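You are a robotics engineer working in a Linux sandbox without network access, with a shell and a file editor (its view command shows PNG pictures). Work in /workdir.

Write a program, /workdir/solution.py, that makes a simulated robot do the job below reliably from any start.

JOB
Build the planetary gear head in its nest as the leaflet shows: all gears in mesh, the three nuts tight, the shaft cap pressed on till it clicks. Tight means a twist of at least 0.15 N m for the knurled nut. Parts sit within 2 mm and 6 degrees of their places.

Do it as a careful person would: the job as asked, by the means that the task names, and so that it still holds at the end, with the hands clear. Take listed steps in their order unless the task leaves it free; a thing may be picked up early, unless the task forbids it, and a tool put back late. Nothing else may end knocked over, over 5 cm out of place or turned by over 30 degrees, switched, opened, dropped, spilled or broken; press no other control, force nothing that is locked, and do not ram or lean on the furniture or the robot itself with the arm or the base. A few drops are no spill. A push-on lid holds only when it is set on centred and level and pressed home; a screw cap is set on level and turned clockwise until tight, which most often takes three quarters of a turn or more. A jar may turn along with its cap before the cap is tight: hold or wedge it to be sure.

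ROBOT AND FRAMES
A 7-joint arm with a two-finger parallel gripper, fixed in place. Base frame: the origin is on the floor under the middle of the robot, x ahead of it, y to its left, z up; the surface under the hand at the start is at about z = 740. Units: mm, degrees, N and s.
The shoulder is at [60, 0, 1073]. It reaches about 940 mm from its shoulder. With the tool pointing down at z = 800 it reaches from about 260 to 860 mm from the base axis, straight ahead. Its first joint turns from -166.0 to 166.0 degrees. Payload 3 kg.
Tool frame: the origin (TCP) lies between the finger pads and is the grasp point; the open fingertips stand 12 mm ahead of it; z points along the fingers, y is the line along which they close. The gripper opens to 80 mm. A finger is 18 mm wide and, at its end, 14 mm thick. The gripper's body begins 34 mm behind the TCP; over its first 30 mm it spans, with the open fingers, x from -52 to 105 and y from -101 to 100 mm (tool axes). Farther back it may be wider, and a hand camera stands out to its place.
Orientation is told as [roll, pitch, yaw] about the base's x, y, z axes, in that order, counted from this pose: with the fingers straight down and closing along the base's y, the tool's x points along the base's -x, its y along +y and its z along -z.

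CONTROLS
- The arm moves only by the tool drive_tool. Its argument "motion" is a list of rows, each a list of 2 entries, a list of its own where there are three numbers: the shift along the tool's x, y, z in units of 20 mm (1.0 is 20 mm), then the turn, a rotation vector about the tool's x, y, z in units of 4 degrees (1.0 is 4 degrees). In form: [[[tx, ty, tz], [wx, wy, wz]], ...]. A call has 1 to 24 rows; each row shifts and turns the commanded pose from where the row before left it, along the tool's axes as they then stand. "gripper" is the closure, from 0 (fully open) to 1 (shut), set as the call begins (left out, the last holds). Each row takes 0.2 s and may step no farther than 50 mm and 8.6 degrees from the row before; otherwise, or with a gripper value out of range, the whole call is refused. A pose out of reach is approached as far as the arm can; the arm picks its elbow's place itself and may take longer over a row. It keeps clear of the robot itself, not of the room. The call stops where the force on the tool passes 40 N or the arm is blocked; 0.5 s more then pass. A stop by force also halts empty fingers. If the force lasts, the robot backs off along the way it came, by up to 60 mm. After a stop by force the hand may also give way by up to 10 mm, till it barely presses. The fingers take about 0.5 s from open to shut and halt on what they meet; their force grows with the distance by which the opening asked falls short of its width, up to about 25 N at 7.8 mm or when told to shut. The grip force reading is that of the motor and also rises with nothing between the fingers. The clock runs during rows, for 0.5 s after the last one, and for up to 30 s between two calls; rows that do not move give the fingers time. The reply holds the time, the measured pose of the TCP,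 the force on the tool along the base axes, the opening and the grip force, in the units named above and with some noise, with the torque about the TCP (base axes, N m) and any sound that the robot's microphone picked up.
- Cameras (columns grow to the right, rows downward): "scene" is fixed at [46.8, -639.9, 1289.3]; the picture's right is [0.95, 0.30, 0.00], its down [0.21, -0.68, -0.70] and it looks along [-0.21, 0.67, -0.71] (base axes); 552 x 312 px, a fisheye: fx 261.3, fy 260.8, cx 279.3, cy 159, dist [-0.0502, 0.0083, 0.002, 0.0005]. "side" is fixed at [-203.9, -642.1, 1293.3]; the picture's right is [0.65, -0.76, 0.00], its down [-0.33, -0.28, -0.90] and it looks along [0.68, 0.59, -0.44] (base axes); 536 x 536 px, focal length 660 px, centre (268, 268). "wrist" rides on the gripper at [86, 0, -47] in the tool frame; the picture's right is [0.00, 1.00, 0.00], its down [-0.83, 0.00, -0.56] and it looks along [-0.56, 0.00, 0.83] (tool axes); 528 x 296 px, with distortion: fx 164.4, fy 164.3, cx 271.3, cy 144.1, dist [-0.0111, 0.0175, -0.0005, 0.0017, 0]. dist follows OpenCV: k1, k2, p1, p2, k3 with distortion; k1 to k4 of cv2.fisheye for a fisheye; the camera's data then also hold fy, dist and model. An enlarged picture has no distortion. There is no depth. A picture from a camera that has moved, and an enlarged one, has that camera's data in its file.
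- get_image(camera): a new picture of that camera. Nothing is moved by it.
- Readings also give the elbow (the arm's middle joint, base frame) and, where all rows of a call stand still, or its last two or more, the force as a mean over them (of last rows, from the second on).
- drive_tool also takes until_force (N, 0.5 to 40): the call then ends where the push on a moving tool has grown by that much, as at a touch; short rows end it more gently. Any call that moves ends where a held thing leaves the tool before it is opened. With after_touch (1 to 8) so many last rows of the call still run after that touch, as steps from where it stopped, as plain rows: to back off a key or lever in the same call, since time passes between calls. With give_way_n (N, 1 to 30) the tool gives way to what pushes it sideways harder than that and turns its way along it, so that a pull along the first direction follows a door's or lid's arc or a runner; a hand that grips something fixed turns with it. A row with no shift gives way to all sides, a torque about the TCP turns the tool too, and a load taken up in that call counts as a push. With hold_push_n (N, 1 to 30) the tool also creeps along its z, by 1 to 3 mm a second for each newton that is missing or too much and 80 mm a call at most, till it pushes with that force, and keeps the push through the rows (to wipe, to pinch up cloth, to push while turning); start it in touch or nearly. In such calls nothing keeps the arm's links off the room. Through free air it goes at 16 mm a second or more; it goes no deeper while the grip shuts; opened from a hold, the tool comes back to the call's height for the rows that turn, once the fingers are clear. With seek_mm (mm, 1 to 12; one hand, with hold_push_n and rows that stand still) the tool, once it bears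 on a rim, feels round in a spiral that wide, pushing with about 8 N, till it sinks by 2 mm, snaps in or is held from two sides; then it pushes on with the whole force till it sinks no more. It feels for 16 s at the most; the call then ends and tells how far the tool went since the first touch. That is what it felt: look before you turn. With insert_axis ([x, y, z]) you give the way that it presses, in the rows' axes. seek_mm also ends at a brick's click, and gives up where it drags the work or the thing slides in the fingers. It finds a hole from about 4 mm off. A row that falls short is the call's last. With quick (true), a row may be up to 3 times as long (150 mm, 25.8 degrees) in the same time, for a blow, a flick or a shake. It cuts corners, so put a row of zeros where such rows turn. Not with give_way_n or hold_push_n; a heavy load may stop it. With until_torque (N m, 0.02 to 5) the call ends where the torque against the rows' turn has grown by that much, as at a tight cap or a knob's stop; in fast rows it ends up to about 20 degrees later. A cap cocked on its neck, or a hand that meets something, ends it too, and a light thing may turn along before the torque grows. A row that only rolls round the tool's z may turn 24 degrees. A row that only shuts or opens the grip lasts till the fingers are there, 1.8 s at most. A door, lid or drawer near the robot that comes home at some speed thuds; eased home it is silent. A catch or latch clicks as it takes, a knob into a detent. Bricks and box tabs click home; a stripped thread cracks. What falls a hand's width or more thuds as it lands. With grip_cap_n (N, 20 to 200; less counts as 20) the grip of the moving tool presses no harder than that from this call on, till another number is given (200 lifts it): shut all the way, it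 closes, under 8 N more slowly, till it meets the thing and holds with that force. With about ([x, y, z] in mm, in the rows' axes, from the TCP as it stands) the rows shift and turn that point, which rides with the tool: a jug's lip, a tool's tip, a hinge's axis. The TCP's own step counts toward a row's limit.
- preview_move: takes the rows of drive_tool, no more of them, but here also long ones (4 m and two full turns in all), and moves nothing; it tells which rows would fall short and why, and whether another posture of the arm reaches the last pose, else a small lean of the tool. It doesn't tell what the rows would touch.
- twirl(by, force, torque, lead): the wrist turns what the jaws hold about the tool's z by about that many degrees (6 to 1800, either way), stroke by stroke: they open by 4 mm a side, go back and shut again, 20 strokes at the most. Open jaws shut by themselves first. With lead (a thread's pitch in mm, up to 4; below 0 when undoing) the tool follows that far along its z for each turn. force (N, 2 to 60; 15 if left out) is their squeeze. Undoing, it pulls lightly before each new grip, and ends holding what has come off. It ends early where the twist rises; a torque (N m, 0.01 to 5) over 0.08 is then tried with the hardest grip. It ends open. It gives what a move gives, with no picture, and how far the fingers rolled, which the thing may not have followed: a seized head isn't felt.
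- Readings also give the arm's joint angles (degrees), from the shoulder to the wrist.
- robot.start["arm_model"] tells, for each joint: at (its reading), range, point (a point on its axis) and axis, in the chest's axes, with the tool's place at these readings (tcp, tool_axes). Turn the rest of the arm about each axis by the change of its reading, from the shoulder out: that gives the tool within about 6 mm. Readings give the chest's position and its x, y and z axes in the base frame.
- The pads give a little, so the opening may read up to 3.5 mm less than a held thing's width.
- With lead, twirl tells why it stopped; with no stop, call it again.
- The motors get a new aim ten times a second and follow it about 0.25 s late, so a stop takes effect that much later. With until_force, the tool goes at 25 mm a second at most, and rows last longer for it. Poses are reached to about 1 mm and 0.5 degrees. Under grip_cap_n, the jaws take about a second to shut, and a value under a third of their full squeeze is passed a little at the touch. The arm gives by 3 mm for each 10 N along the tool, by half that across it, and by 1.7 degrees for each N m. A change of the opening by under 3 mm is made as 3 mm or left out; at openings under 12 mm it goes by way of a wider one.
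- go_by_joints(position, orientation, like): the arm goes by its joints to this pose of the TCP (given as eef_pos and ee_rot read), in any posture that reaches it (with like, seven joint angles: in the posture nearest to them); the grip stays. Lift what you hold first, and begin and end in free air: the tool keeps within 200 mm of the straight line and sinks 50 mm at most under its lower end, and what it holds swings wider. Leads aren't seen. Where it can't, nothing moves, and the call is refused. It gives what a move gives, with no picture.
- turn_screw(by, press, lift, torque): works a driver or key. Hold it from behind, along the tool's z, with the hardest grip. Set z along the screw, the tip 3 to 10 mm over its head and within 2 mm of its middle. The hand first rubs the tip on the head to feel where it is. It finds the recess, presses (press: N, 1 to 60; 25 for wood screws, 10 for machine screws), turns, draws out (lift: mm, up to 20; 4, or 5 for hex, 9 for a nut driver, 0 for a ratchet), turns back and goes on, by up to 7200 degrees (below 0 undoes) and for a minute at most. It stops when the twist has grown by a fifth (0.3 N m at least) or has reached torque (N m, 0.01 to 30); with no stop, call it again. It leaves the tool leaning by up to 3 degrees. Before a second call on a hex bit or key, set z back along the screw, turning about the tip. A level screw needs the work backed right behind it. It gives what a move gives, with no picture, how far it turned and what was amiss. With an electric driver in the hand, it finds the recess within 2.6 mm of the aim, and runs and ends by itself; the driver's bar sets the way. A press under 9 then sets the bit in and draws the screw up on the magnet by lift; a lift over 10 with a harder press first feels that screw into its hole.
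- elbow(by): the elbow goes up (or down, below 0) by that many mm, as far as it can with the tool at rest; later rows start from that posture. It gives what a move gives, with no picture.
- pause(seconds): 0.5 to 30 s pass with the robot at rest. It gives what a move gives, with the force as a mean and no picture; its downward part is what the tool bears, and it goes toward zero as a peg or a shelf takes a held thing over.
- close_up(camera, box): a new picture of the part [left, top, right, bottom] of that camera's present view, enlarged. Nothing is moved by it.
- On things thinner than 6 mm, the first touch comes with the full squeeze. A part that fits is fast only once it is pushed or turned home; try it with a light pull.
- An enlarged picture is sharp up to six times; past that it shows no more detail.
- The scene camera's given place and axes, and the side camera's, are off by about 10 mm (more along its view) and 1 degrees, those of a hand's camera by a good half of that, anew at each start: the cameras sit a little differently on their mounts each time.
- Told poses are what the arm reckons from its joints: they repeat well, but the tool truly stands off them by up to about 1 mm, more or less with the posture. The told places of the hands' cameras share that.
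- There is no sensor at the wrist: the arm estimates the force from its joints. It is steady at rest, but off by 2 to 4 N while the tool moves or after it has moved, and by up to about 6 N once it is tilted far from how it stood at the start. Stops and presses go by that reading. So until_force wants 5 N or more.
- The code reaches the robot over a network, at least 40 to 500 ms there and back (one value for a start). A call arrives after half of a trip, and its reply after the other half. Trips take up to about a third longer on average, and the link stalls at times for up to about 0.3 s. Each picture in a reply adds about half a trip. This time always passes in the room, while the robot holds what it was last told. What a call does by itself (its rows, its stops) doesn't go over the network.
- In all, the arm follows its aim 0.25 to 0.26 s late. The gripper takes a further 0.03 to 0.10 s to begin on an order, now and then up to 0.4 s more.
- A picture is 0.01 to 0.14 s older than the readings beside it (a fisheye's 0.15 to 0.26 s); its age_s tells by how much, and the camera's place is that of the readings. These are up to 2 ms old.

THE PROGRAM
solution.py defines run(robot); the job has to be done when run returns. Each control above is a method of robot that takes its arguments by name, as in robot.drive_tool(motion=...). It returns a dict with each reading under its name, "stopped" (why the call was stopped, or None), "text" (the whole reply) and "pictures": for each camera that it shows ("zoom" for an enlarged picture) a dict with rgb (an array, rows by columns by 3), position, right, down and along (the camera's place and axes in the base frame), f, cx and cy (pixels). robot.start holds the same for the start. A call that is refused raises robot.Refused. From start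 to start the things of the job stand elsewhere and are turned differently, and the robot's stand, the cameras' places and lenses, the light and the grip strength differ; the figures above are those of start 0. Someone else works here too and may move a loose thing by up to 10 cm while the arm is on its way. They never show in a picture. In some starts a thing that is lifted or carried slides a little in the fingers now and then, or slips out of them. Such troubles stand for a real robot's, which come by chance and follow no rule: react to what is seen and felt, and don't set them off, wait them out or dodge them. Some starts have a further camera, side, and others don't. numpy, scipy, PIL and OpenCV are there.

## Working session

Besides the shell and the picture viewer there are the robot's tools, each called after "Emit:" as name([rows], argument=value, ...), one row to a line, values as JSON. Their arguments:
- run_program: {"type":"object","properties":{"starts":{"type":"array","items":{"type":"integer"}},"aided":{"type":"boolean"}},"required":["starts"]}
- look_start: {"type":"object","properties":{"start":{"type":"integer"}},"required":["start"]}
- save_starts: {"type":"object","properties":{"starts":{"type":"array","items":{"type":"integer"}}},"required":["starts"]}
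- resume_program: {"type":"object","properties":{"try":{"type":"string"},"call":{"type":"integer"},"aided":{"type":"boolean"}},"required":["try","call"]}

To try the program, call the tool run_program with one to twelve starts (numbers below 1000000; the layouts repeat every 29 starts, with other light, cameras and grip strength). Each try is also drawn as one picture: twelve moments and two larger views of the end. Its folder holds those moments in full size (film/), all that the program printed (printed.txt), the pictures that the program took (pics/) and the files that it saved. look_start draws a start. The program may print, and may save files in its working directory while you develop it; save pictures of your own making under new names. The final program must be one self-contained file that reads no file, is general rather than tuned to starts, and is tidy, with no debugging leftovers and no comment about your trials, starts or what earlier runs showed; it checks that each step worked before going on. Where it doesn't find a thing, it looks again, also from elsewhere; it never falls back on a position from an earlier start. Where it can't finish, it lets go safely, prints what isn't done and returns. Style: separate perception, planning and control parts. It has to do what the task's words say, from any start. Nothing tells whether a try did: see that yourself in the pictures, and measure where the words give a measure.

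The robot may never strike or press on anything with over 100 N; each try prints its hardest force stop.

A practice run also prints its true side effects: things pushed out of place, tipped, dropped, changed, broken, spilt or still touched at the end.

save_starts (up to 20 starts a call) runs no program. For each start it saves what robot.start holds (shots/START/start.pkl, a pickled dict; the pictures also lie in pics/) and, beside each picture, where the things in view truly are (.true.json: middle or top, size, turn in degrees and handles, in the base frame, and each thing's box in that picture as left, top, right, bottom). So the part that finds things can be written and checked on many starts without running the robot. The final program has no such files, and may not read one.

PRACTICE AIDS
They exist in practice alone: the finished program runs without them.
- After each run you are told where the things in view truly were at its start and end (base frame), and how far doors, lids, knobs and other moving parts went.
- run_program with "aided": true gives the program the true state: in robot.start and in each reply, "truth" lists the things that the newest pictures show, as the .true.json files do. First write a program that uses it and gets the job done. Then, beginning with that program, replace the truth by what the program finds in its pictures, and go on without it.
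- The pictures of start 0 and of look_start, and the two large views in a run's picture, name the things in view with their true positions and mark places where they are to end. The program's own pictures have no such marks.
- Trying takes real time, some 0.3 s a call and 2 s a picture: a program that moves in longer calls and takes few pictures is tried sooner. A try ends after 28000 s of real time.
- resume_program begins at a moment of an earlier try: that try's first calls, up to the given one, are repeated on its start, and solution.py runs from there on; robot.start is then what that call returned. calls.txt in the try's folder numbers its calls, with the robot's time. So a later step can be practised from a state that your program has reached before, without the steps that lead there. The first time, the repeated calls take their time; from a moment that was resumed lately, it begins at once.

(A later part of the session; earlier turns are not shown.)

```bash
cd /workdir && cat src/40_plan.py src/45_grasp.py
```

```text
# ======================================================================================
# Planning: reach, clearance and ways
# ======================================================================================

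SHOULDER = np.array([60.0, 0.0, 1073.0])
WRIST_BEHIND, WRIST_ASIDE = 207.0, 88.0
WRIST_NEAREST, WRIST_EASY, WRIST_FARTHEST = 228.0, 706.0, 716.0
HEADING_MIDDLE, HEADING_SPAN = 45.0, 150.0
TRAVEL_MARGIN, TRAVEL_HEADROOM = 16.0, 12.0
TRAVEL_STEP, RISE_STEP, SINK_STEP = 30.0, 16.0, 10.0


def azimuth_of(point):
    return bearing_of(point - SHOULDER)


def wrist_of(tool):
    axis = tool[:3, 2]
    behind = tool[:3, 3] - WRIST_BEHIND * axis
    outward = direction(azimuth_of(behind))
    return behind - WRIST_ASIDE * unit(outward - (outward @ axis) * axis)


def stretch_of(tool):
    """How far the arm must stretch from the shoulder to the wrist for this pose."""
    return float(np.linalg.norm(wrist_of(tool) - SHOULDER))


def split_pose(tool):
    """A tool pose as its heading, counted from the arm's azimuth, and the tilt laid over that."""
    across = np.cross(-UP, tool[:3, 2])
    tilt = unit(across) * np.degrees(np.arctan2(np.linalg.norm(across), -tool[2, 2]))
    heading = heading_of(pose(axes=rotation(-tilt) @ tool[:3, :3]))
    return HEADING_MIDDLE + wrap(heading - azimuth_of(tool[:3, 3]) - HEADING_MIDDLE), tilt


def lean_of(tool):
    return 180 - tilt_of(tool)


def wrist_turn(tool):
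    """How far the last joint stands from the middle of its range."""
    return abs(split_pose(tool)[0] - HEADING_MIDDLE)


def reachable(tool, farthest=WRIST_FARTHEST):
    return WRIST_NEAREST <= stretch_of(tool) <= farthest and wrist_turn(tool) <= HEADING_SPAN - lean_of(tool) / 3


def leaned_into_reach(tool):
    """The pose, leaned towards or away from the robot by as little as its reach needs."""
    across = direction(azimuth_of(tool[:3, 3]) + 90) * (1 if stretch_of(tool) < WRIST_NEAREST else -1)
    for lean in range(46):
        leaned = pose(tool[:3, 3], rotation(lean * across) @ tool[:3, :3])
        if WRIST_NEAREST <= stretch_of(leaned) <= WRIST_FARTHEST:
            return leaned
    return tool


def box_points(box, step):
    """Points on the edges and the front face of a box."""
    ticks = [np.linspace(low, high, int(np.ceil((high - low) / step)) + 1) for low, high in box]
    grid = np.stack(np.meshgrid(*ticks), -1).reshape(-1, 3)
    sides = (grid == np.array(box)[:, 0]) | (grid == np.array(box)[:, 1])
    return grid[(sides.sum(1) >= 2) | (grid[:, 2] == box[2][1])]


@cache
def finger_points(opening):
    return np.concatenate([box_points(box, 4) for box in hand_boxes(opening)[:6]])


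BODY_POINTS = np.concatenate(
    [box_points(box, 6) for box in hand_boxes(0)[6:7] + hand_boxes(0)[9:]]
    + [box_points(box, 14) for box in hand_boxes(0)[7:9] + [((-55, 55), (-55, 55), (-290, -130))]])


@cache
def hand_points(opening):
    """Points on the hand and the wrist, in the tool frame."""
    return np.concatenate([finger_points(opening), BODY_POINTS])


def swept_points(tool, points):
    """The hand's points at that pose, with points along the underside of the forearm."""
    wrist = wrist_of(tool)
    along = wrist + np.arange(0, 241, 40)[:, None] * unit(SHOULDER - wrist)
    sides = 65 * np.array([-UP, direction(azimuth_of(wrist) + 90), direction(azimuth_of(wrist) - 90)])
    return np.concatenate([transform(tool, points), (along[:, None] + sides).reshape(-1, 3)])


def line(start, end, step, turn=8.0):
    """Poses at even steps on the straight way to `end`."""
    swing = rotation_vector(start[:3, :3].T @ end[:3, :3])
    shift = end[:3, 3] - start[:3, 3]
    count = int(np.ceil(max(1, np.linalg.norm(shift) / step, np.linalg.norm(swing) / turn)))
    return [pose(start[:3, 3] + shift * share, start[:3, :3] @ rotation(swing * share))
            for share in np.arange(1, count + 1) / count]


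def arc(start, end, height, dip):
    """Poses on a level way round the robot, drawn in towards it by `dip` in the middle."""
    ends = []
    for tool in (start, end):
        heading, tilt = split_pose(tool)
        ends.append(np.array([azimuth_of(tool[:3, 3]), level_distance(tool[:3, 3], SHOULDER), heading, *tilt]))
    change = ends[1] - ends[0]
    length = np.hypot(np.radians(change[0]) * max(ends[0][1], ends[1][1]), abs(change[1]) + 2 * dip)
    turn = np.hypot(change[0] + change[2], np.linalg.norm(change[3:]))
    poses = []
    for share in np.linspace(0, 1, 1 + int(np.ceil(max(1, length / TRAVEL_STEP, turn / 7.5)))):
        azimuth, radius, heading, *tilt = ends[0] + share * change
        place = SHOULDER + max(radius - dip * np.sin(np.pi * share), min(radius, 340)) * direction(azimuth)
        level = tool_pose([*place[:2], height], azimuth + heading)
        poses.append(leaned_into_reach(pose(level[:3, 3], rotation(tilt) @ level[:3, :3])))
    return poses


def plan_way(start, end, points, bench):
    """Two lists of poses: one takes the hand's points up and across all obstacles, the other down to `end`."""
    obstacles = bench.obstacles()
    ways = []
    for dip in (0, 90, 180):
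        height = max(start[2, 3], end[2, 3])
        for _ in range(6):
            across = arc(start, end, height, dip)
            clouds = [swept_points(tool, points) for tool in across]
            lacking = TRAVEL_HEADROOM - min(min(obstacles.headroom(cloud, TRAVEL_MARGIN),
                                                cloud[:, 2].min() - bench.loose_top) for cloud in clouds)
            if lacking <= 0:
                ways.append((height + dip / 3, across))
                break
            height += lacking + 0.5
        if ways and ways[0][0] < max(start[2, 3], end[2, 3], bench.table + 200) + 1:
            break
    if not ways:
        raise Trouble("there is no free way for the arm")
    across = min(ways, key=lambda way: way[0])[1]
    rise = [leaned_into_reach(tool) for tool in line(start, across[0], RISE_STEP)]
    sink = [leaned_into_reach(tool) for tool in line(across[-1], end, SINK_STEP)[:-1]] + [end]
    return in_rows(start, rise + rise[-1:] + across[1:]), in_rows(across[-1], sink)


def in_rows(start, poses):
    """The poses, with more put between those that are too far apart for one row."""
    rows = [start]
    for tool in poses:
        rows += line(rows[-1], tool, TRAVEL_STEP * 1.3, 8.4)
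    return rows[1:]


def camera_over(point, heading, lean):
    """The tool pose that has the camera at that point."""
    tool = tool_pose([0, 0, 0], heading, lean)
    return shifted(tool, point - transform(tool, CAMERA_ON_TOOL))


def in_free_air(tool, opening, bench, obstacles):
    cloud = swept_points(tool, hand_points(opening))
    return cloud[:, 2].min() > bench.loose_top + 4 and obstacles.gap(cloud) > 12


def bench_cells(bench):
    """Points all over the part of the table that can be reached."""
    cells = plan_grid(bench.nest, np.arange(-200, 440, 40.0), np.arange(-600, 601, 40.0)).reshape(-1, 3)
    distances = np.linalg.norm((cells - SHOULDER)[:, :2], axis=1)
    free = [all(block.gap(cell[None]) > 0 for block in bench.blocks) for cell in cells]
    return cells[(distances > 200) & (distances < 920) & free]


def covered(cells, tool, bench):
    """Which cells the camera has in good view from that pose."""
    eye = transform(tool, CAMERA_ON_TOOL)
    rays = unit(cells - eye)
    across, down, along = (rays @ tool[:3, :3] @ CAMERA_AXES).T
    good = (rays[:, 2] < -0.76) & (np.abs(across) < 1.25 * along) & (down > -0.68 * along) & (down < 0.24 * along)
    for block in bench.blocks:
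        good &= ~block.hides(cells, eye, 0.0)
    return good


def next_look(cells, height, start, opening, bench):
    """The pose, with the camera so high over the table, that shows the most of these cells."""
    options = []
    for cell in cells[::max(1, len(cells) // 40)]:
        azimuth = azimuth_of(cell)
        distance = level_distance(cell, SHOULDER)
        place = cell + direction(azimuth) * (np.clip(distance, 330, 760) - distance)
        for heading in azimuth + np.arange(-90, 181, 45):
            tool = camera_over(place + height * UP, heading, -20.0)
            if reachable(tool, WRIST_EASY):
                effort = (abs(split_pose(tool)[0] - split_pose(start)[0]) / 2000
                          + level_distance(tool[:3, 3], start[:3, 3]) / 3000)
                options.append((covered(cells, tool, bench).sum() * (1 - effort), tool))
    obstacles = bench.obstacles()
    for gain, tool in sorted(options, key=lambda option: -option[0]):
        if gain > 0 and in_free_air(tool, opening, bench, obstacles):
            return tool
    return None


def in_view(points, tool, bench):
    """Whether the camera has all the points in its picture from that pose, with no block in the way."""
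    eye = transform(tool, CAMERA_ON_TOOL)
    across, down, along = ((points - eye) @ tool[:3, :3] @ CAMERA_AXES).T
    inside = (np.abs(across) < 1.4 * along) & (down > -0.82 * along) & (down < 0.3 * along)
    return inside.all() and not any(block.hides(points, eye, 0.0).any() for block in bench.blocks)


def look_pose(points, heading, height, bench):
    """A pose that shows the points from as nearly above as can be, at about that heading and height."""
    middle, obstacles = points.mean(0) * [1, 1, 0], bench.obstacles()
    options = product((0, 30, -30, 60, -60, 90, -90, 135, -135, 180), (5, 25, 50, 90, 140), (0, -20, 20), (0, 50, 110))
    for turn, back, lean, higher in sorted(options, key=lambda option: np.abs(option) @ [1 / 50, 1 / 40, 1 / 15, 1 / 50]):
        eye = middle - back * direction(heading + turn) + (bench.table + height + higher) * UP
        tool = camera_over(eye, heading + turn, lean)
        if reachable(tool, WRIST_EASY) and in_view(points, tool, bench) and in_free_air(tool, 80, bench, obstacles):
            return tool
    raise Trouble("there is no pose from which the camera could see that place")


# ======================================================================================
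# Planning: grasps, seats and places to set a part down
# ======================================================================================

@dataclass(eq=False)
class Hold:
    """How the fingers take a shape. Heights count from its foot."""
    width: float
    tips: float           # the height of the fingertips
    pinch: float          # the height of the middle of the band that they pinch
    places: list          # the hand's heading, and its offset from the shape's axis along that heading
    gap: float = 10.0     # the fingers open by so much more to take it
    slack: float = 8.0    # and by so much more to let it go
    floor: float = 0.0    # the fingers must stay above this
    spread: float = 0.0   # their opening when they press on it
    top: float = None     # where they press on it, if not on its highest point


def every(step, first=0, offsets=(0.0,)):
    return list(product(range(first, 360, step), offsets))


PLANET_HOLD = Hold(24, 5, 8.5, every(12, first=6), slack=3)
HOLDS = {
    OUTPUT_FLANGE: Hold(6, 50, 58, every(120, 0, [STUD_CIRCLE]) + every(120, 60, [-STUD_CIRCLE]),
                        gap=18, slack=14, spread=24, top=17.6),
    INPUT_FLANGE: Hold(40, 9.5, 13, every(15), floor=8, spread=24),
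    TALL_RING: Hold(76, 20, 25, every(60), gap=4, slack=4, spread=62),
    SHORT_RING: Hold(76, 6, 12, every(60), gap=4, slack=4, spread=62),
    OUTPUT_CARRIER: Hold(55, 41, 49.8, every(12, offsets=(-2, 2)), top=52.3),
    STAGE_CARRIER: Hold(55, 8, 15, every(12), top=17.6),
    STEEL_PLANET: PLANET_HOLD,
    NYLON_PLANET: PLANET_HOLD,
    BEARING: Hold(32, 2.5, 6, every(15, offsets=(-2, 2)), spread=15),
    PINION: Hold(11.6, 23, 28, every(15), gap=12),
    NUT: Hold(20, 8, 11.5, every(15)),
    CAP: Hold(17, 3, 7.5, every(15)),
}
LEANS = (0, 10, -10, 18, -18, 26, -26, 34, -34, 42, -42, 50, -50)
SET_DOWN_TILTS = (0, 14, 90)


@dataclass(eq=False)
class Grip:
    """A way to take a thing: `place` as in its hold, and the lean of the fingers."""
    place: tuple
    lean: float = 0.0

    def tool_for(self, thing):
        hold, (heading, offset) = HOLDS[thing.shape], self.place
        if lies_tilted(thing.frame):
            heading, offset = heading + bearing_of(thing.frame[:3, 2]), 0.0
            floor = thing.position[2] + thing.shape.lowest(tilt_of(thing.frame))
        else:
            heading += yaw_of(thing.frame)
            floor = min(thing.position[2], transform(thing.frame, thing.shape.height * UP)[2]) + hold.floor
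        tool = tool_pose(transform(thing.frame, hold.pinch * UP) + offset * direction(heading), heading, self.lean)
        tool = shifted(tool, (hold.pinch - hold.tips - FINGERTIP) * tool[:3, 2])
        return raised(tool, max(0.0, floor + 1.5 - transform(tool, finger_points(hold.width))[:, 2].min()))


@dataclass(eq=False)
class Load:
    """A part in the hand; `grasp` is its pose in the tool frame."""
    shape: Shape
    grasp: np.ndarray

    def at(self, tool):
        return Thing(self.shape, tool @ self.grasp)

    def tool_for(self, frame):
        return frame @ inverse(self.grasp)


def load_of(thing, tool):
    return Load(thing.shape, inverse(tool) @ thing.frame)


def body_height(tool):
    return transform(tool, BODY_POINTS)[:, 2].min()


def posture_cost(tool, bench, obstacles, opening):
    """How awkward a pose is for the arm and how near it brings the hand to things; None if it will not do."""
    if not reachable(tool) or body_height(tool) < bench.table + 7:
        return None
    gap = obstacles.gap(swept_points(tool, hand_points(opening)))
    if gap < 2.5:
        return None
    return max(0.0, 10 - gap) + wrist_turn(tool) / 45 + max(0.0, stretch_of(tool) - WRIST_EASY) / 2


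def rank_grips(thing, leans, bench):
    """The grips with these leans that the hand can get to, as (cost, grip), cheapest first."""
    hold, obstacles = HOLDS[thing.shape], bench.obstacles(without=thing)
    itself, ranked = Obstacles([thing]), []
    for place, lean in product(every(180) if lies_tilted(thing.frame) else hold.places, leans):
        tool = Grip(place, lean).tool_for(thing)
        cost = posture_cost(tool, bench, obstacles, hold.width + hold.gap)
        if cost is not None and itself.gap(transform(tool, BODY_POINTS)) > 4:
            ranked.append((cost + abs(lean) / 6, Grip(place, lean)))
    return sorted(ranked, key=lambda option: option[0])


def release_height(tool, opening, obstacles, margin=1.2):
    """How far above that pose the hand has to stop so as not to touch anything."""
    return max(0.0, -obstacles.headroom(swept_points(tool, hand_points(opening)), margin))


def best_seat(load, seats, obstacles):
    """Of the poses in which the part may sit, the one that the hand gets to best, as (cost, pose); or None."""
    hold, options = HOLDS[load.shape], []
    for seat in seats:
        tool = load.tool_for(seat)
        if reachable(tool) and wrist_turn(tool) < HEADING_SPAN - 20:
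            heights = [release_height(tool, hold.width + hold.slack, obstacles, margin) for margin in (1.2, 3.0)]
            options.append((heights[0] + 0.3 * heights[1] + wrist_turn(tool) / 60, seat))
    return min(options, key=lambda option: option[0], default=None)


def plan_straight_grip(thing, seats, bench):
    """The grip from straight above that suits both the thing's place and its seat; or None."""
    if tilt_of(thing.frame) > 10:
        return None
    obstacles, options, known = bench.obstacles(without=thing), [], {}
    for cost, grip in rank_grips(thing, [0], bench)[:30]:
        kind = grip.place if thing.shape.period else grip.place[1]
        if kind not in known:
            known[kind] = best_seat(load_of(thing, grip.tool_for(thing)), seats, obstacles)
        if known[kind]:
            options.append((cost + known[kind][0], grip))
    return min(options, key=lambda option: option[0], default=(0, None))[1]


def set_down_pose(load, tilt, heading, spot):
    """The tool pose at that heading that stands the load on the spot, tilted along the heading."""
    axis = TOOL_DOWN @ load.grasp[:3, 2]
    turned = np.degrees(np.arctan2(axis[0], axis[2]))
    tool = tool_pose(spot, heading, turned - np.copysign(tilt, turned))
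    wanted = rotation(np.copysign(tilt, turned) * direction(heading + 90)) @ UP
    tool = pose(spot, rotation(np.degrees(np.cross(load.at(tool).frame[:3, 2], wanted))) @ tool[:3, :3])
    thing = load.at(tool)
    return shifted(tool, spot - [*thing.middle[:2], thing.position[2] + load.shape.lowest(tilt)])


def can_stand(load, tilt):
    """Whether the hand can put the load on a table at that tilt, or within a few mm of it."""
    if tilt not in load.shape.rests and load.shape.radius > 20:
        return False
    tool = set_down_pose(load, tilt, 0.0, np.zeros(3))
    return body_height(tool) > 7 and transform(tool, finger_points(HOLDS[load.shape].width))[:, 2].min() > -3


def plan_moving_grip(thing, bench):
    """A grip with which the thing can be set down elsewhere, as upright as can be; or None."""
    ranked = rank_grips(thing, LEANS, bench)
    for tilt in [tilt for tilt in SET_DOWN_TILTS if tilt < max(1, tilt_of(thing.frame) - 30)]:
        options = []
        for cost, grip in ranked:
            load = load_of(thing, grip.tool_for(thing))
            if can_stand(load, tilt):
                options.append((cost + lean_of(set_down_pose(load, tilt, 0.0, np.zeros(3))) / 12, grip))
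        if options:
            return min(options, key=lambda option: option[0])[1]
    return None


def free_spots(shape, near, bench):
    """Places on the mat, in easy reach and with room round them, the best first."""
    spots = plan_grid(bench.nest, np.arange(-150, 200, 20.0), np.arange(-500, 501, 20.0)).reshape(-1, 3)
    spots = spots[np.abs(np.linalg.norm((spots - SHOULDER)[:, :2], axis=1) - 510) < 130]
    room = [np.linalg.norm((spots - thing.middle)[:, :2], axis=1) - thing.shape.radius - thing.shape.height / 3
            for thing in bench.fixed + bench.loose]
    room += [[block.gap(spot[None]) - 50 for spot in spots] for block in bench.blocks]
    merit = np.minimum(np.min(room, axis=0) - shape.radius, 60) - np.linalg.norm(spots - near, axis=1) / 20
    return spots[np.argsort(-merit)]


def plan_set_down(load, start, bench):
    """The tool pose that stands the load on a free place of the mat."""
    hold, obstacles = HOLDS[load.shape], bench.obstacles()
    for tilt in [tilt for tilt in SET_DOWN_TILTS if can_stand(load, tilt)]:
        for spot in free_spots(load.shape, start[:3, 3], bench)[:120:4]:
            options = []
            for heading in azimuth_of(spot) + np.arange(-90, 181, 15):
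                tool = set_down_pose(load, tilt, heading, spot)
                cost = posture_cost(tool, bench, obstacles, hold.width + hold.gap)
                if cost is not None:
                    options.append((cost + abs(split_pose(tool)[0] - split_pose(start)[0]) / 90, tool))
            if options and min(cost for cost, _ in options) < 8:
                return min(options, key=lambda option: option[0])[1]
    raise Trouble("there is no free place to set the part down")


def plan_press(point, opening, heading, obstacles):
    """The pose in which the fingertips lie on that point with the hand clear of all else."""
    options = []
    for turn, offset in product(range(0, 360, 10), (0.0, -2.0, 2.0)):
        tool = tool_pose(point + FINGERTIP * UP + offset * direction(heading + turn), heading + turn)
        if reachable(tool) and wrist_turn(tool) < HEADING_SPAN - 20:
            heights = [release_height(raised(tool, 1.5), opening, obstacles, margin) for margin in (1.2, 3.0)]
            options.append((3 * heights[0] + 0.3 * heights[1] + abs(wrap(turn)) / 120 + abs(offset) / 4, tool))
    return min(options, key=lambda option: option[0])[1]


def overhangs_nest(thing, bench):
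    """Whether a loose thing reaches into the room that the gear head needs."""
    points = np.concatenate(thing.circles()).reshape(-1, 3) - bench.base[:3, 3]
    return bool(np.any((np.hypot(points[:, 0], points[:, 1]) < NEST_RADIUS + 6) & (points[:, 2] > -1)))


# ======================================================================================
# Planning: the steps of the leaflet
# ======================================================================================

@dataclass(eq=False)
class Step:
    """One part to build in. Heights count from the foot of the output flange, or from the part's seat."""
    shape: Shape
    height: float        # of its seat
    entry: float         # it first meets the gear head so far above its seat
    rest: float = 0.0    # it stops so far above its seat until it is pressed or turned home
    wiggle: float = 3.0  # it may be turned by so much either way to find its way in
    place: int = 0       # which of three pins or studs it goes on


STEPS = [
    Step(OUTPUT_FLANGE, 0.0, 6.0, wiggle=1.5),
    Step(BEARING, 11.0, 7.0, rest=5.5, wiggle=0),
    Step(OUTPUT_CARRIER, -25.0, 46.0, wiggle=0),
    Step(TALL_RING, 8.0, 64.5, wiggle=1.5),
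    *(Step(STEEL_PLANET, 27.3, 11.7, wiggle=8, place=pin) for pin in range(3)),
    Step(STAGE_CARRIER, 27.3, 12.0, wiggle=14),
    Step(SHORT_RING, 39.0, 33.5, wiggle=1.5),
    *(Step(NYLON_PLANET, 44.9, 13.1, wiggle=8, place=pin) for pin in range(3)),
    Step(PINION, 44.8, 12.1, wiggle=16),
    Step(INPUT_FLANGE, 58.0, 34.0, wiggle=1.5),
    *(Step(NUT, 66.0, 6.5, rest=5.0, wiggle=0, place=stud) for stud in range(3)),
    Step(BEARING, 69.0, 23.0, rest=5.5, wiggle=0),
    Step(CAP, 80.9, 11.4, rest=11.4, wiggle=0),
]


def seats_of(step, base, pins):
    """All poses in which the step's part is rightly seated; `pins` is the pose of the top carrier's pins."""
    shape, place = step.shape, np.zeros(3)
    if shape in (STEEL_PLANET, NYLON_PLANET):
        pins = inverse(base) @ pins
        angle = wrap(yaw_of(pins), 120) + 120 * step.place
        place = (pins[:3, 3] + PIN_CIRCLE * direction(angle)) * [1, 1, 0]
        yaws = angle * (1 - RING_TEETH / PLANET_TEETH) + np.arange(0, 360, shape.period)
    elif shape in (OUTPUT_CARRIER, STAGE_CARRIER):
        yaws = [stud + turn for stud in (0, 120, 240) for turn in (0, -4, 4, -8, 8)]
    else:
        place = STUD_CIRCLE * direction(120 * step.place) if shape is NUT else place
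        yaws = range(0, 360, shape.period or 5)
    return [base @ upright(place + step.height * UP, yaw) for yaw in yaws]
```

```bash
cd /workdir && cat src/50_arm.py exp/harness.py exp/trace.py tools/build.py
```

```text
# ======================================================================================
# Control: the arm and its hand
# ======================================================================================

ROW_SHIFT, ROW_TURN, ROWS_PER_CALL = 20.0, 4.0, 24
FULL_OPENING = 80.0
WIDTH_GIVE = 3.5
GIVE_PER_NEWTON = 0.3


class Arm:
    """Drives the hand. `tool` is its measured pose, `goal` the pose that it was last told."""

    def __init__(self, robot, bench):
        self.robot, self.bench = robot, bench
        self.load = None
        self.clicked = False
        self.read(robot.start)
        self.goal = self.tool

    def read(self, reply):
        axes = Rotation.from_euler("xyz", reply["ee_rot"], degrees=True).as_matrix() @ TOOL_DOWN
        self.tool = pose(reply["eef_pos"], axes)
        self.opening = reply["grip_width"]
        self.force = np.array(reply.get("mean force", reply["force"]))
        self.joints = np.array(reply["joint angles"])
        self.stopped = reply["stopped"]
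        self.text = reply["text"]
        self.clicked |= any(row.startswith("heard") and ("snap" in row or "click" in row)
                            for row in self.text.splitlines())
        if self.load and not self.grips(self.load.shape):
            name, self.load, self.goal = self.load.shape.name, None, self.tool
            raise Dropped(f"the {name} slipped out of the fingers")

    def grips(self, shape):
        """Whether the opening is that of the fingers shut on this shape."""
        return -WIDTH_GIVE - 1.5 < self.opening - HOLDS[shape].width < 3 and "left the tool" not in self.text

    def rows_for(self, poses):
        rows = []
        for target in poses:
            step = inverse(self.goal) @ target
            rows.append([(step[:3, 3] / ROW_SHIFT).tolist(), (rotation_vector(step[:3, :3]) / ROW_TURN).tolist()])
            self.goal = target
        return rows

    def drive(self, poses, **options):
        """Goes through the poses, a row for each. Tells whether it got to the end."""
        for first in range(0, len(poses), ROWS_PER_CALL):
            self.read(self.robot.drive_tool(motion=self.rows_for(poses[first:first + ROWS_PER_CALL]), **options))
            miss = inverse(self.goal) @ self.tool
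            astray = np.linalg.norm(miss[:3, 3]) > 12 or tilt_of(miss) > 3 or abs(yaw_of(miss)) > 3
            if self.stopped or astray:
                self.goal = self.tool
                return False
        return True

    def follow(self, poses):
        """Goes through free air and comes to rest. Tells whether it got there."""
        end = poses[-1]
        for _ in range(2):
            if not self.drive(poses + [end]):
                return False
            miss = inverse(end) @ self.tool
            if np.linalg.norm(miss[:3, 3]) < 2.0 and np.linalg.norm(rotation_vector(miss[:3, :3])) < 0.7:
                break
            self.goal = self.tool
            poses = line(self.goal, end, 5.0)
        return True

    def rise(self, height, step=6.0):
        self.drive(line(self.goal, raised(self.goal, height), step))

    def lift_elbow(self):
        """The elbow drifts sideways in long sweeps, which costs reach; this brings it back up."""
        if abs(self.joints[2]) > 12:
            self.read(self.robot.elbow(by=200))
            self.goal = self.tool

    def unfold(self, tool):
        """Goes to a pose that points straight down, in the usual posture."""
        azimuth = azimuth_of(tool[:3, 3])
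        self.read(self.robot.go_by_joints(position=tool[:3, 3].tolist(), orientation=[0, 0, heading_of(tool)],
                                          like=[azimuth, -30, 0, 145, 0, 65, azimuth - heading_of(tool)]))
        self.goal = self.tool

    def travel(self, target):
        """Goes up, across everything on the bench, and down to the target."""
        points = hand_points(round(self.opening))
        if self.load:
            points = np.concatenate([points, *np.concatenate(self.load.at(np.eye(4)).circles())])
        for _ in range(2):
            across, down = plan_way(self.goal, target, points, self.bench)
            arrived = self.drive(across)
            if arrived or "out of reach" in self.text:
                self.lift_elbow()
            if arrived and self.follow(down):
                return
        raise Trouble(f"the arm did not get where it should ({self.stopped})")

    def settle(self, target, tip=(0, 0, 0), tolerance=0.3):
        """Brings a point of the tool onto its place. The joints stick, so that tiny corrections do
        nothing: the hand goes a little away and comes back, until it has landed well."""
        self.follow(line(self.goal, target, 4.0))
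        for attempt in range(7):
            error = transform(self.tool, tip) - transform(target, tip)
            if np.hypot(*error[:2]) < tolerance + 0.03 * attempt and abs(error[2]) < 1.0:
                return
            if attempt:
                self.goal = shifted(self.goal, 0.5 * (self.tool[:3, 3] - self.goal[:3, 3]))
            away = shifted(target, [2.5, 2.5, 3.0])
            self.drive(line(self.goal, away, 10) + [away] + line(away, target, 1.7) + [target])

    def feel(self, depth, force=6.0, step=1.5):
        """Sinks slowly by that much at the most. Tells whether it met something on the way."""
        start = self.goal
        if self.drive(line(start, raised(start, -depth), step), until_force=force):
            return False
        self.goal = raised(start, self.tool[2, 3] - start[2, 3])
        return True

    def press(self, force, poses):
        """Pushes along the fingers while it goes through the poses; the hand has to be in touch already."""
        rows, end = self.rows_for(poses), self.goal
        self.read(self.robot.drive_tool(motion=rows, hold_push_n=force))
        depth = (self.tool[:3, 3] - end[:3, 3]) @ end[:3, 2] + GIVE_PER_NEWTON * max(self.force[2], 0)
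        self.goal = self.tool if self.stopped else shifted(end, depth * end[:3, 2])

    def work_in(self, radius, wiggle, force):
        """Pushes the load down while it goes round in small circles and turns to and fro."""
        pivot, poses = pose(self.load.at(self.goal).position), []
        for share in np.linspace(0, 1, ROWS_PER_CALL - 2):
            aside = radius * min(1.0, 5 * share, 5 * (1 - share)) * direction(720 * share)
            poses.append(pivot @ upright(aside, wiggle * np.sin(2 * np.pi * share)) @ inverse(pivot) @ self.goal)
        self.press(force, poses + poses[-1:] * 2)

    def twirl(self, **options):
        self.load = None
        self.read(self.robot.twirl(**options))
        self.goal = self.tool

    def open_to(self, opening):
        self.load = None
        if abs(opening - self.opening) > 1:
            self.drive([self.goal], gripper=float(np.clip(1 - opening / FULL_OPENING, 0, 1)))

    def shut(self):
        self.drive([self.goal], gripper=1.0)
import pickle, base64, zlib, time, traceback, json
np.set_printoptions(precision=2,suppress=True,linewidth=200)
STATE=None; CALL0=0
_out=None
def log(*a):
    global _out
    if _out is None: _out=open('out.txt','w')
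    print(*a,file=_out); _out.flush()
def describe(f): return '[%.2f %.2f %.2f] yaw %.1f tilt %.1f'%(*f[:3,3],yaw_of(f),tilt_of(f))
class Spy:
    def __init__(s,robot): s._r=robot; s.n=CALL0; s.start=robot.start; s.Refused=robot.Refused
    def __getattr__(s,name):
        fn=getattr(s._r,name)
        def call(**kw):
            r=fn(**kw); s.n+=1; s.last=r
            if 'eef_pos' in r:
                k={a:b for a,b in kw.items() if a!='motion'}
                extra=[l for l in r['text'].split('\n') if l.split(':')[0] not in ('t','eef_pos','ee_rot','force','mean force','wrist_torque','grip_width','grip_force','joint angles','elbow','chest position','chest axes','stops so far') and not l.startswith('joints allow')]
                extra=[l.replace('the force on the tool changed by as much as was asked; the call ended there','TOUCH')[:230] for l in extra]
                log(('   #' if k or extra else '    .')+('%d %s n%d %s t%.0f %s %s F%s w%.1f g%.0f J3=%.0f J7=%.0f '%(s.n,name[:5],len(kw.get('motion',[])),' '.join('%s=%.3g'%(a[:5],b) if np.isscalar(b) else a for a,b in k.items()),r['t'],r['eef_pos'],r['ee_rot'],[round(x) for x in r.get('mean force',r['force'])],r['grip_width'],r['grip_force'],r['joint angles'][2],r['joint angles'][6])).replace(',','')+' | '.join(extra))
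            return r
        return call
def overlay(view,items,sc=1.0,blockers=()):
    im=cv2.resize(view.rgb,None,fx=sc,fy=sc,interpolation=cv2.INTER_CUBIC)
    for shape,frame in items:
        p,t=outline(shape,frame,view,blockers)
        for q in (view.project(transform(frame,p)) if len(p) else []):
            q=((q+0.5)*sc-0.5).round().astype(int)
            if 0<=q[0]<im.shape[1]-1 and 0<=q[1]<im.shape[0]-1: im[q[1]:q[1]+1,q[0]:q[0]+2]=(255,0,0)
    return im
_shots=[0]
def shot(name,view,items=(),blockers=()):
    im=overlay(view,items,1.0,blockers); _shots[0]+=1; text='%d %s'%(_shots[0],name)
    cv2.putText(im,text,(3,13),0,0.45,(0,0,0),3); cv2.putText(im,text,(3,13),0,0.45,(255,255,0),1)
    cv2.imwrite('s%03d.jpg'%_shots[0],im[...,::-1],[1,93]); log('  shot',text)
import sys as _sys, functools as _ft
_G=globals(); _ctx={}; _rec=[]
def _d(x):
    if isinstance(x,Thing): return x.shape.name+' '+describe(x.frame)
    if isinstance(x,Shape): return x.name
    if isinstance(x,Step): return '%s/%d'%(x.shape.name,x.place)
    if isinstance(x,Grip): return 'grip%s lean %d'%(tuple(round(float(p),1) for p in x.place),x.lean)
    if isinstance(x,np.ndarray) and x.shape==(4,4): return describe(x)
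    if isinstance(x,(tuple,list)): return '('+', '.join(_d(y) for y in x[:4])+')' if len(x)<5 else '[%d]'%len(x)
    if isinstance(x,(float,np.floating)): return '%.2f'%x
    if isinstance(x,View): return 'view'
    if callable(x): return 'fn'
    return str(x)[:60]
def _wrap(owner,name,pre=False,post=None):
    fn=owner[name] if isinstance(owner,dict) else getattr(owner,name)
    @_ft.wraps(fn)
    def w(*a,**k):
        args=a if isinstance(owner,dict) else a[1:]
        if pre: log('>',name,*[_d(x) for x in args])
        try: r=fn(*a,**k)
        except Trouble as e:
            if pre: log('!',name,e)
            raise
        if post: post(r,*a)
        return r
    if isinstance(owner,dict): owner[name]=w
    else: setattr(owner,name,w)
def _pack(v): return (cv2.imencode('.png',v.rgb)[1].tobytes(),dict(position=v.told[:3,3],right=v.told[:3,0],down=v.told[:3,1],along=v.told[:3,2],f=v.focal[0],fy=v.focal[1],cx=v.centre[0]+.5,cy=v.centre[1]+.5,dist=v.lens),v.tool,v.opening,_ctx['camera'].mount.copy())
def _keep(tag,views,*extra):
    b=_ctx['bench']; T=lambda L:[(t.shape.name,t.frame) for t in L]
    with open('rec.pkl','ab') as f: pickle.dump((tag,_shots[0],[_pack(v) for v in views],extra,dict(table=b.table,nest=b.nest,fixed=T(b.fixed),loose=T(b.loose),wanted=[s.name for s in b.wanted],blocks=[(k.normals,k.offsets) for k in b.blocks],mat=_ctx['scout'].mat)),f)
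def _rel(f): return describe(inverse(_ctx['bench'].base)@f)
def _p_identify(r,v,mat,b,patch):
    who=_sys._getframe(2).f_code.co_name; log('  identify',who,patch.mean(0)[:2],'->',_d(r))
    if who!='scan' or r is None or _ctx.get('late'): shot('id '+who,v,[(r.shape,r.frame)] if r else [])
    _keep('identify',[v],patch,r and (r.shape.name,r.frame))
def _p_measure(r,t,vs): log('  measure',_d(r[0]),'moved',(r[0].position-t.position),'score %.2f'%r[1]); shot('measure',vs[-1],[(t.shape,r[0].frame)]); _keep('measure',vs,t.shape.name,t.frame)
def _p_held(r,sh,f,v):
    g0,g1=inverse(v.tool)@f,inverse(v.tool)@r[0]; log('  held',sh.name,g1[:3,3],'change',g1[:3,3]-g0[:3,3],rotation_vector(g1[:3,:3]@g0[:3,:3].T),'score %.2f'%r[1],'phase %.1f'%tooth_phase(v,r[0]) if sh.period==24 else ''); shot('held',v,[(sh,r[0])]); _keep('held',[v],sh.name,f)
def _p_seated(r,sh,seat,v,hi,bl): log('  seated',sh.name,describe(inverse(seat)@r[0]),'score %.2f'%r[1]); shot('seated',v,[(sh,r[0])],bl); _keep('seated',[v],sh.name,seat,hi)
def _p_pins(r,p,n,v,bl): log('  pins',n,_rel(r)); _keep('pins',[v],p,n)
def _p_cal(r,vs,n,m): log('  cal',r[0],describe(r[1]),['%.2f'%agreement(NEST,r[1],[v]) for v in vs],[(inverse(r[1])@refine(NEST,r[1],[v],[1,1,1,0,0,1]))[:3,3].round(1).tolist() for v in vs]); _keep('cal',vs,n)
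def _p_refine(r,sh,f,vs,*a):
    if _sys._getframe(2).f_code.co_name=='pick':
        g0,g1=inverse(vs[0].tool)@f,inverse(vs[0].tool)@r; log('  shut',g1[:3,3],'change',g1[:3,3]-g0[:3,3],rotation_vector(g1[:3,:3]@g0[:3,:3].T),'score %.2f'%agreement(sh,r,vs),'phase %.1f'%tooth_phase(vs[0],r) if sh.period==24 else ''); shot('shut',vs[0],[(sh,r)]); _keep('shut',vs,sh.name,f)
_wrap(_G,'identify',post=_p_identify); _wrap(_G,'measure',post=_p_measure); _wrap(_G,'fit_held',post=_p_held); _wrap(_G,'fit_seated',post=_p_seated); _wrap(_G,'fit_pins',post=_p_pins); _wrap(_G,'calibrate',post=_p_cal); _wrap(_G,'refine',post=_p_refine)
_wrap(_G,'new_patches',post=lambda r,v,*a:(log('  patches',len(r)),shot('scan',v),_keep('scan',[v])))
_wrap(_G,'find_leaflet',post=lambda r,v,m,n:log('  leaflet',r and (describe(inverse(n)@r[0]),r[1])))
_wrap(_G,'vanished',post=lambda r,*a:r and log('  vanished',_d(r)))
_wrap(Handler,'plan_grip',post=lambda r,s,t,seats:log('  plan',_d(r),'heading %.0f'%heading_of(r[0].tool_for(t))))
for _n in ('pick','set_down'): _wrap(Handler,_n,pre=True)
for _n in ('survey','touch_nest','look_closely'): _wrap(Scout,_n,pre=True)
for _n in ('insert','recover','screw_on'): _wrap(Builder,_n,pre=True)
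_wrap(Builder,'press_home',pre=True,post=lambda r,*a:log('  pressed',r))
def _p_low(r,a,*x):
    if _ctx['bench'].nest is not None: log('     tips %.1f'%(a.tool[2,3]-12-_ctx['bench'].base[2,3]),'load '+_rel(a.load.at(a.tool).frame) if a.load else '')
_wrap(Arm,'feel',post=_p_low); _wrap(Arm,'press',post=_p_low)
_inst=Builder.install
def _install(s,step):
    _ctx['late']=True; log('==== STEP',_d(step),'call',s.arm.robot.n,'real %.0f'%(time.time()-_t0))
    if STEPS.index(step)>=STOP_AT: raise Trouble('stop')
    return _inst(s,step)
Builder.install=_install
_si=Scout.__init__
def _sinit(s,arm,camera,bench): _si(s,arm,camera,bench); _ctx.update(scout=s,camera=camera,bench=bench)
Scout.__init__=_sinit
_print=print
def print(*a): log('PRINT',*a)
STOP_AT=99; _run=run; _t0=time.time()
def run(robot):
    try: _run(Spy(robot))
    except Exception: log(traceback.format_exc())
    log('END real %.0f cpu %.0f'%(time.time()-_t0,time.process_time()))
import sys, glob, base64, pickle, zlib
src=''.join(open(f).read() for f in sorted(glob.glob('/workdir/src/*.py')))
args=sys.argv[1:]
if args:
    src+='\n\n'+open('/workdir/exp/harness.py').read()
    for a in args:
        if a.endswith('.pkl'): src+='\nSTATE=%r\n'%base64.b64encode(zlib.compress(open(a,'rb').read()))
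        elif a.endswith('.py'): src+='\n\n'+open(a).read()
        else: src+='\n'+a+'\n'
open('/workdir/solution.py','w').write(src); compile(src,'solution.py','exec'); print('built',len(src.splitlines()),'lines')
```

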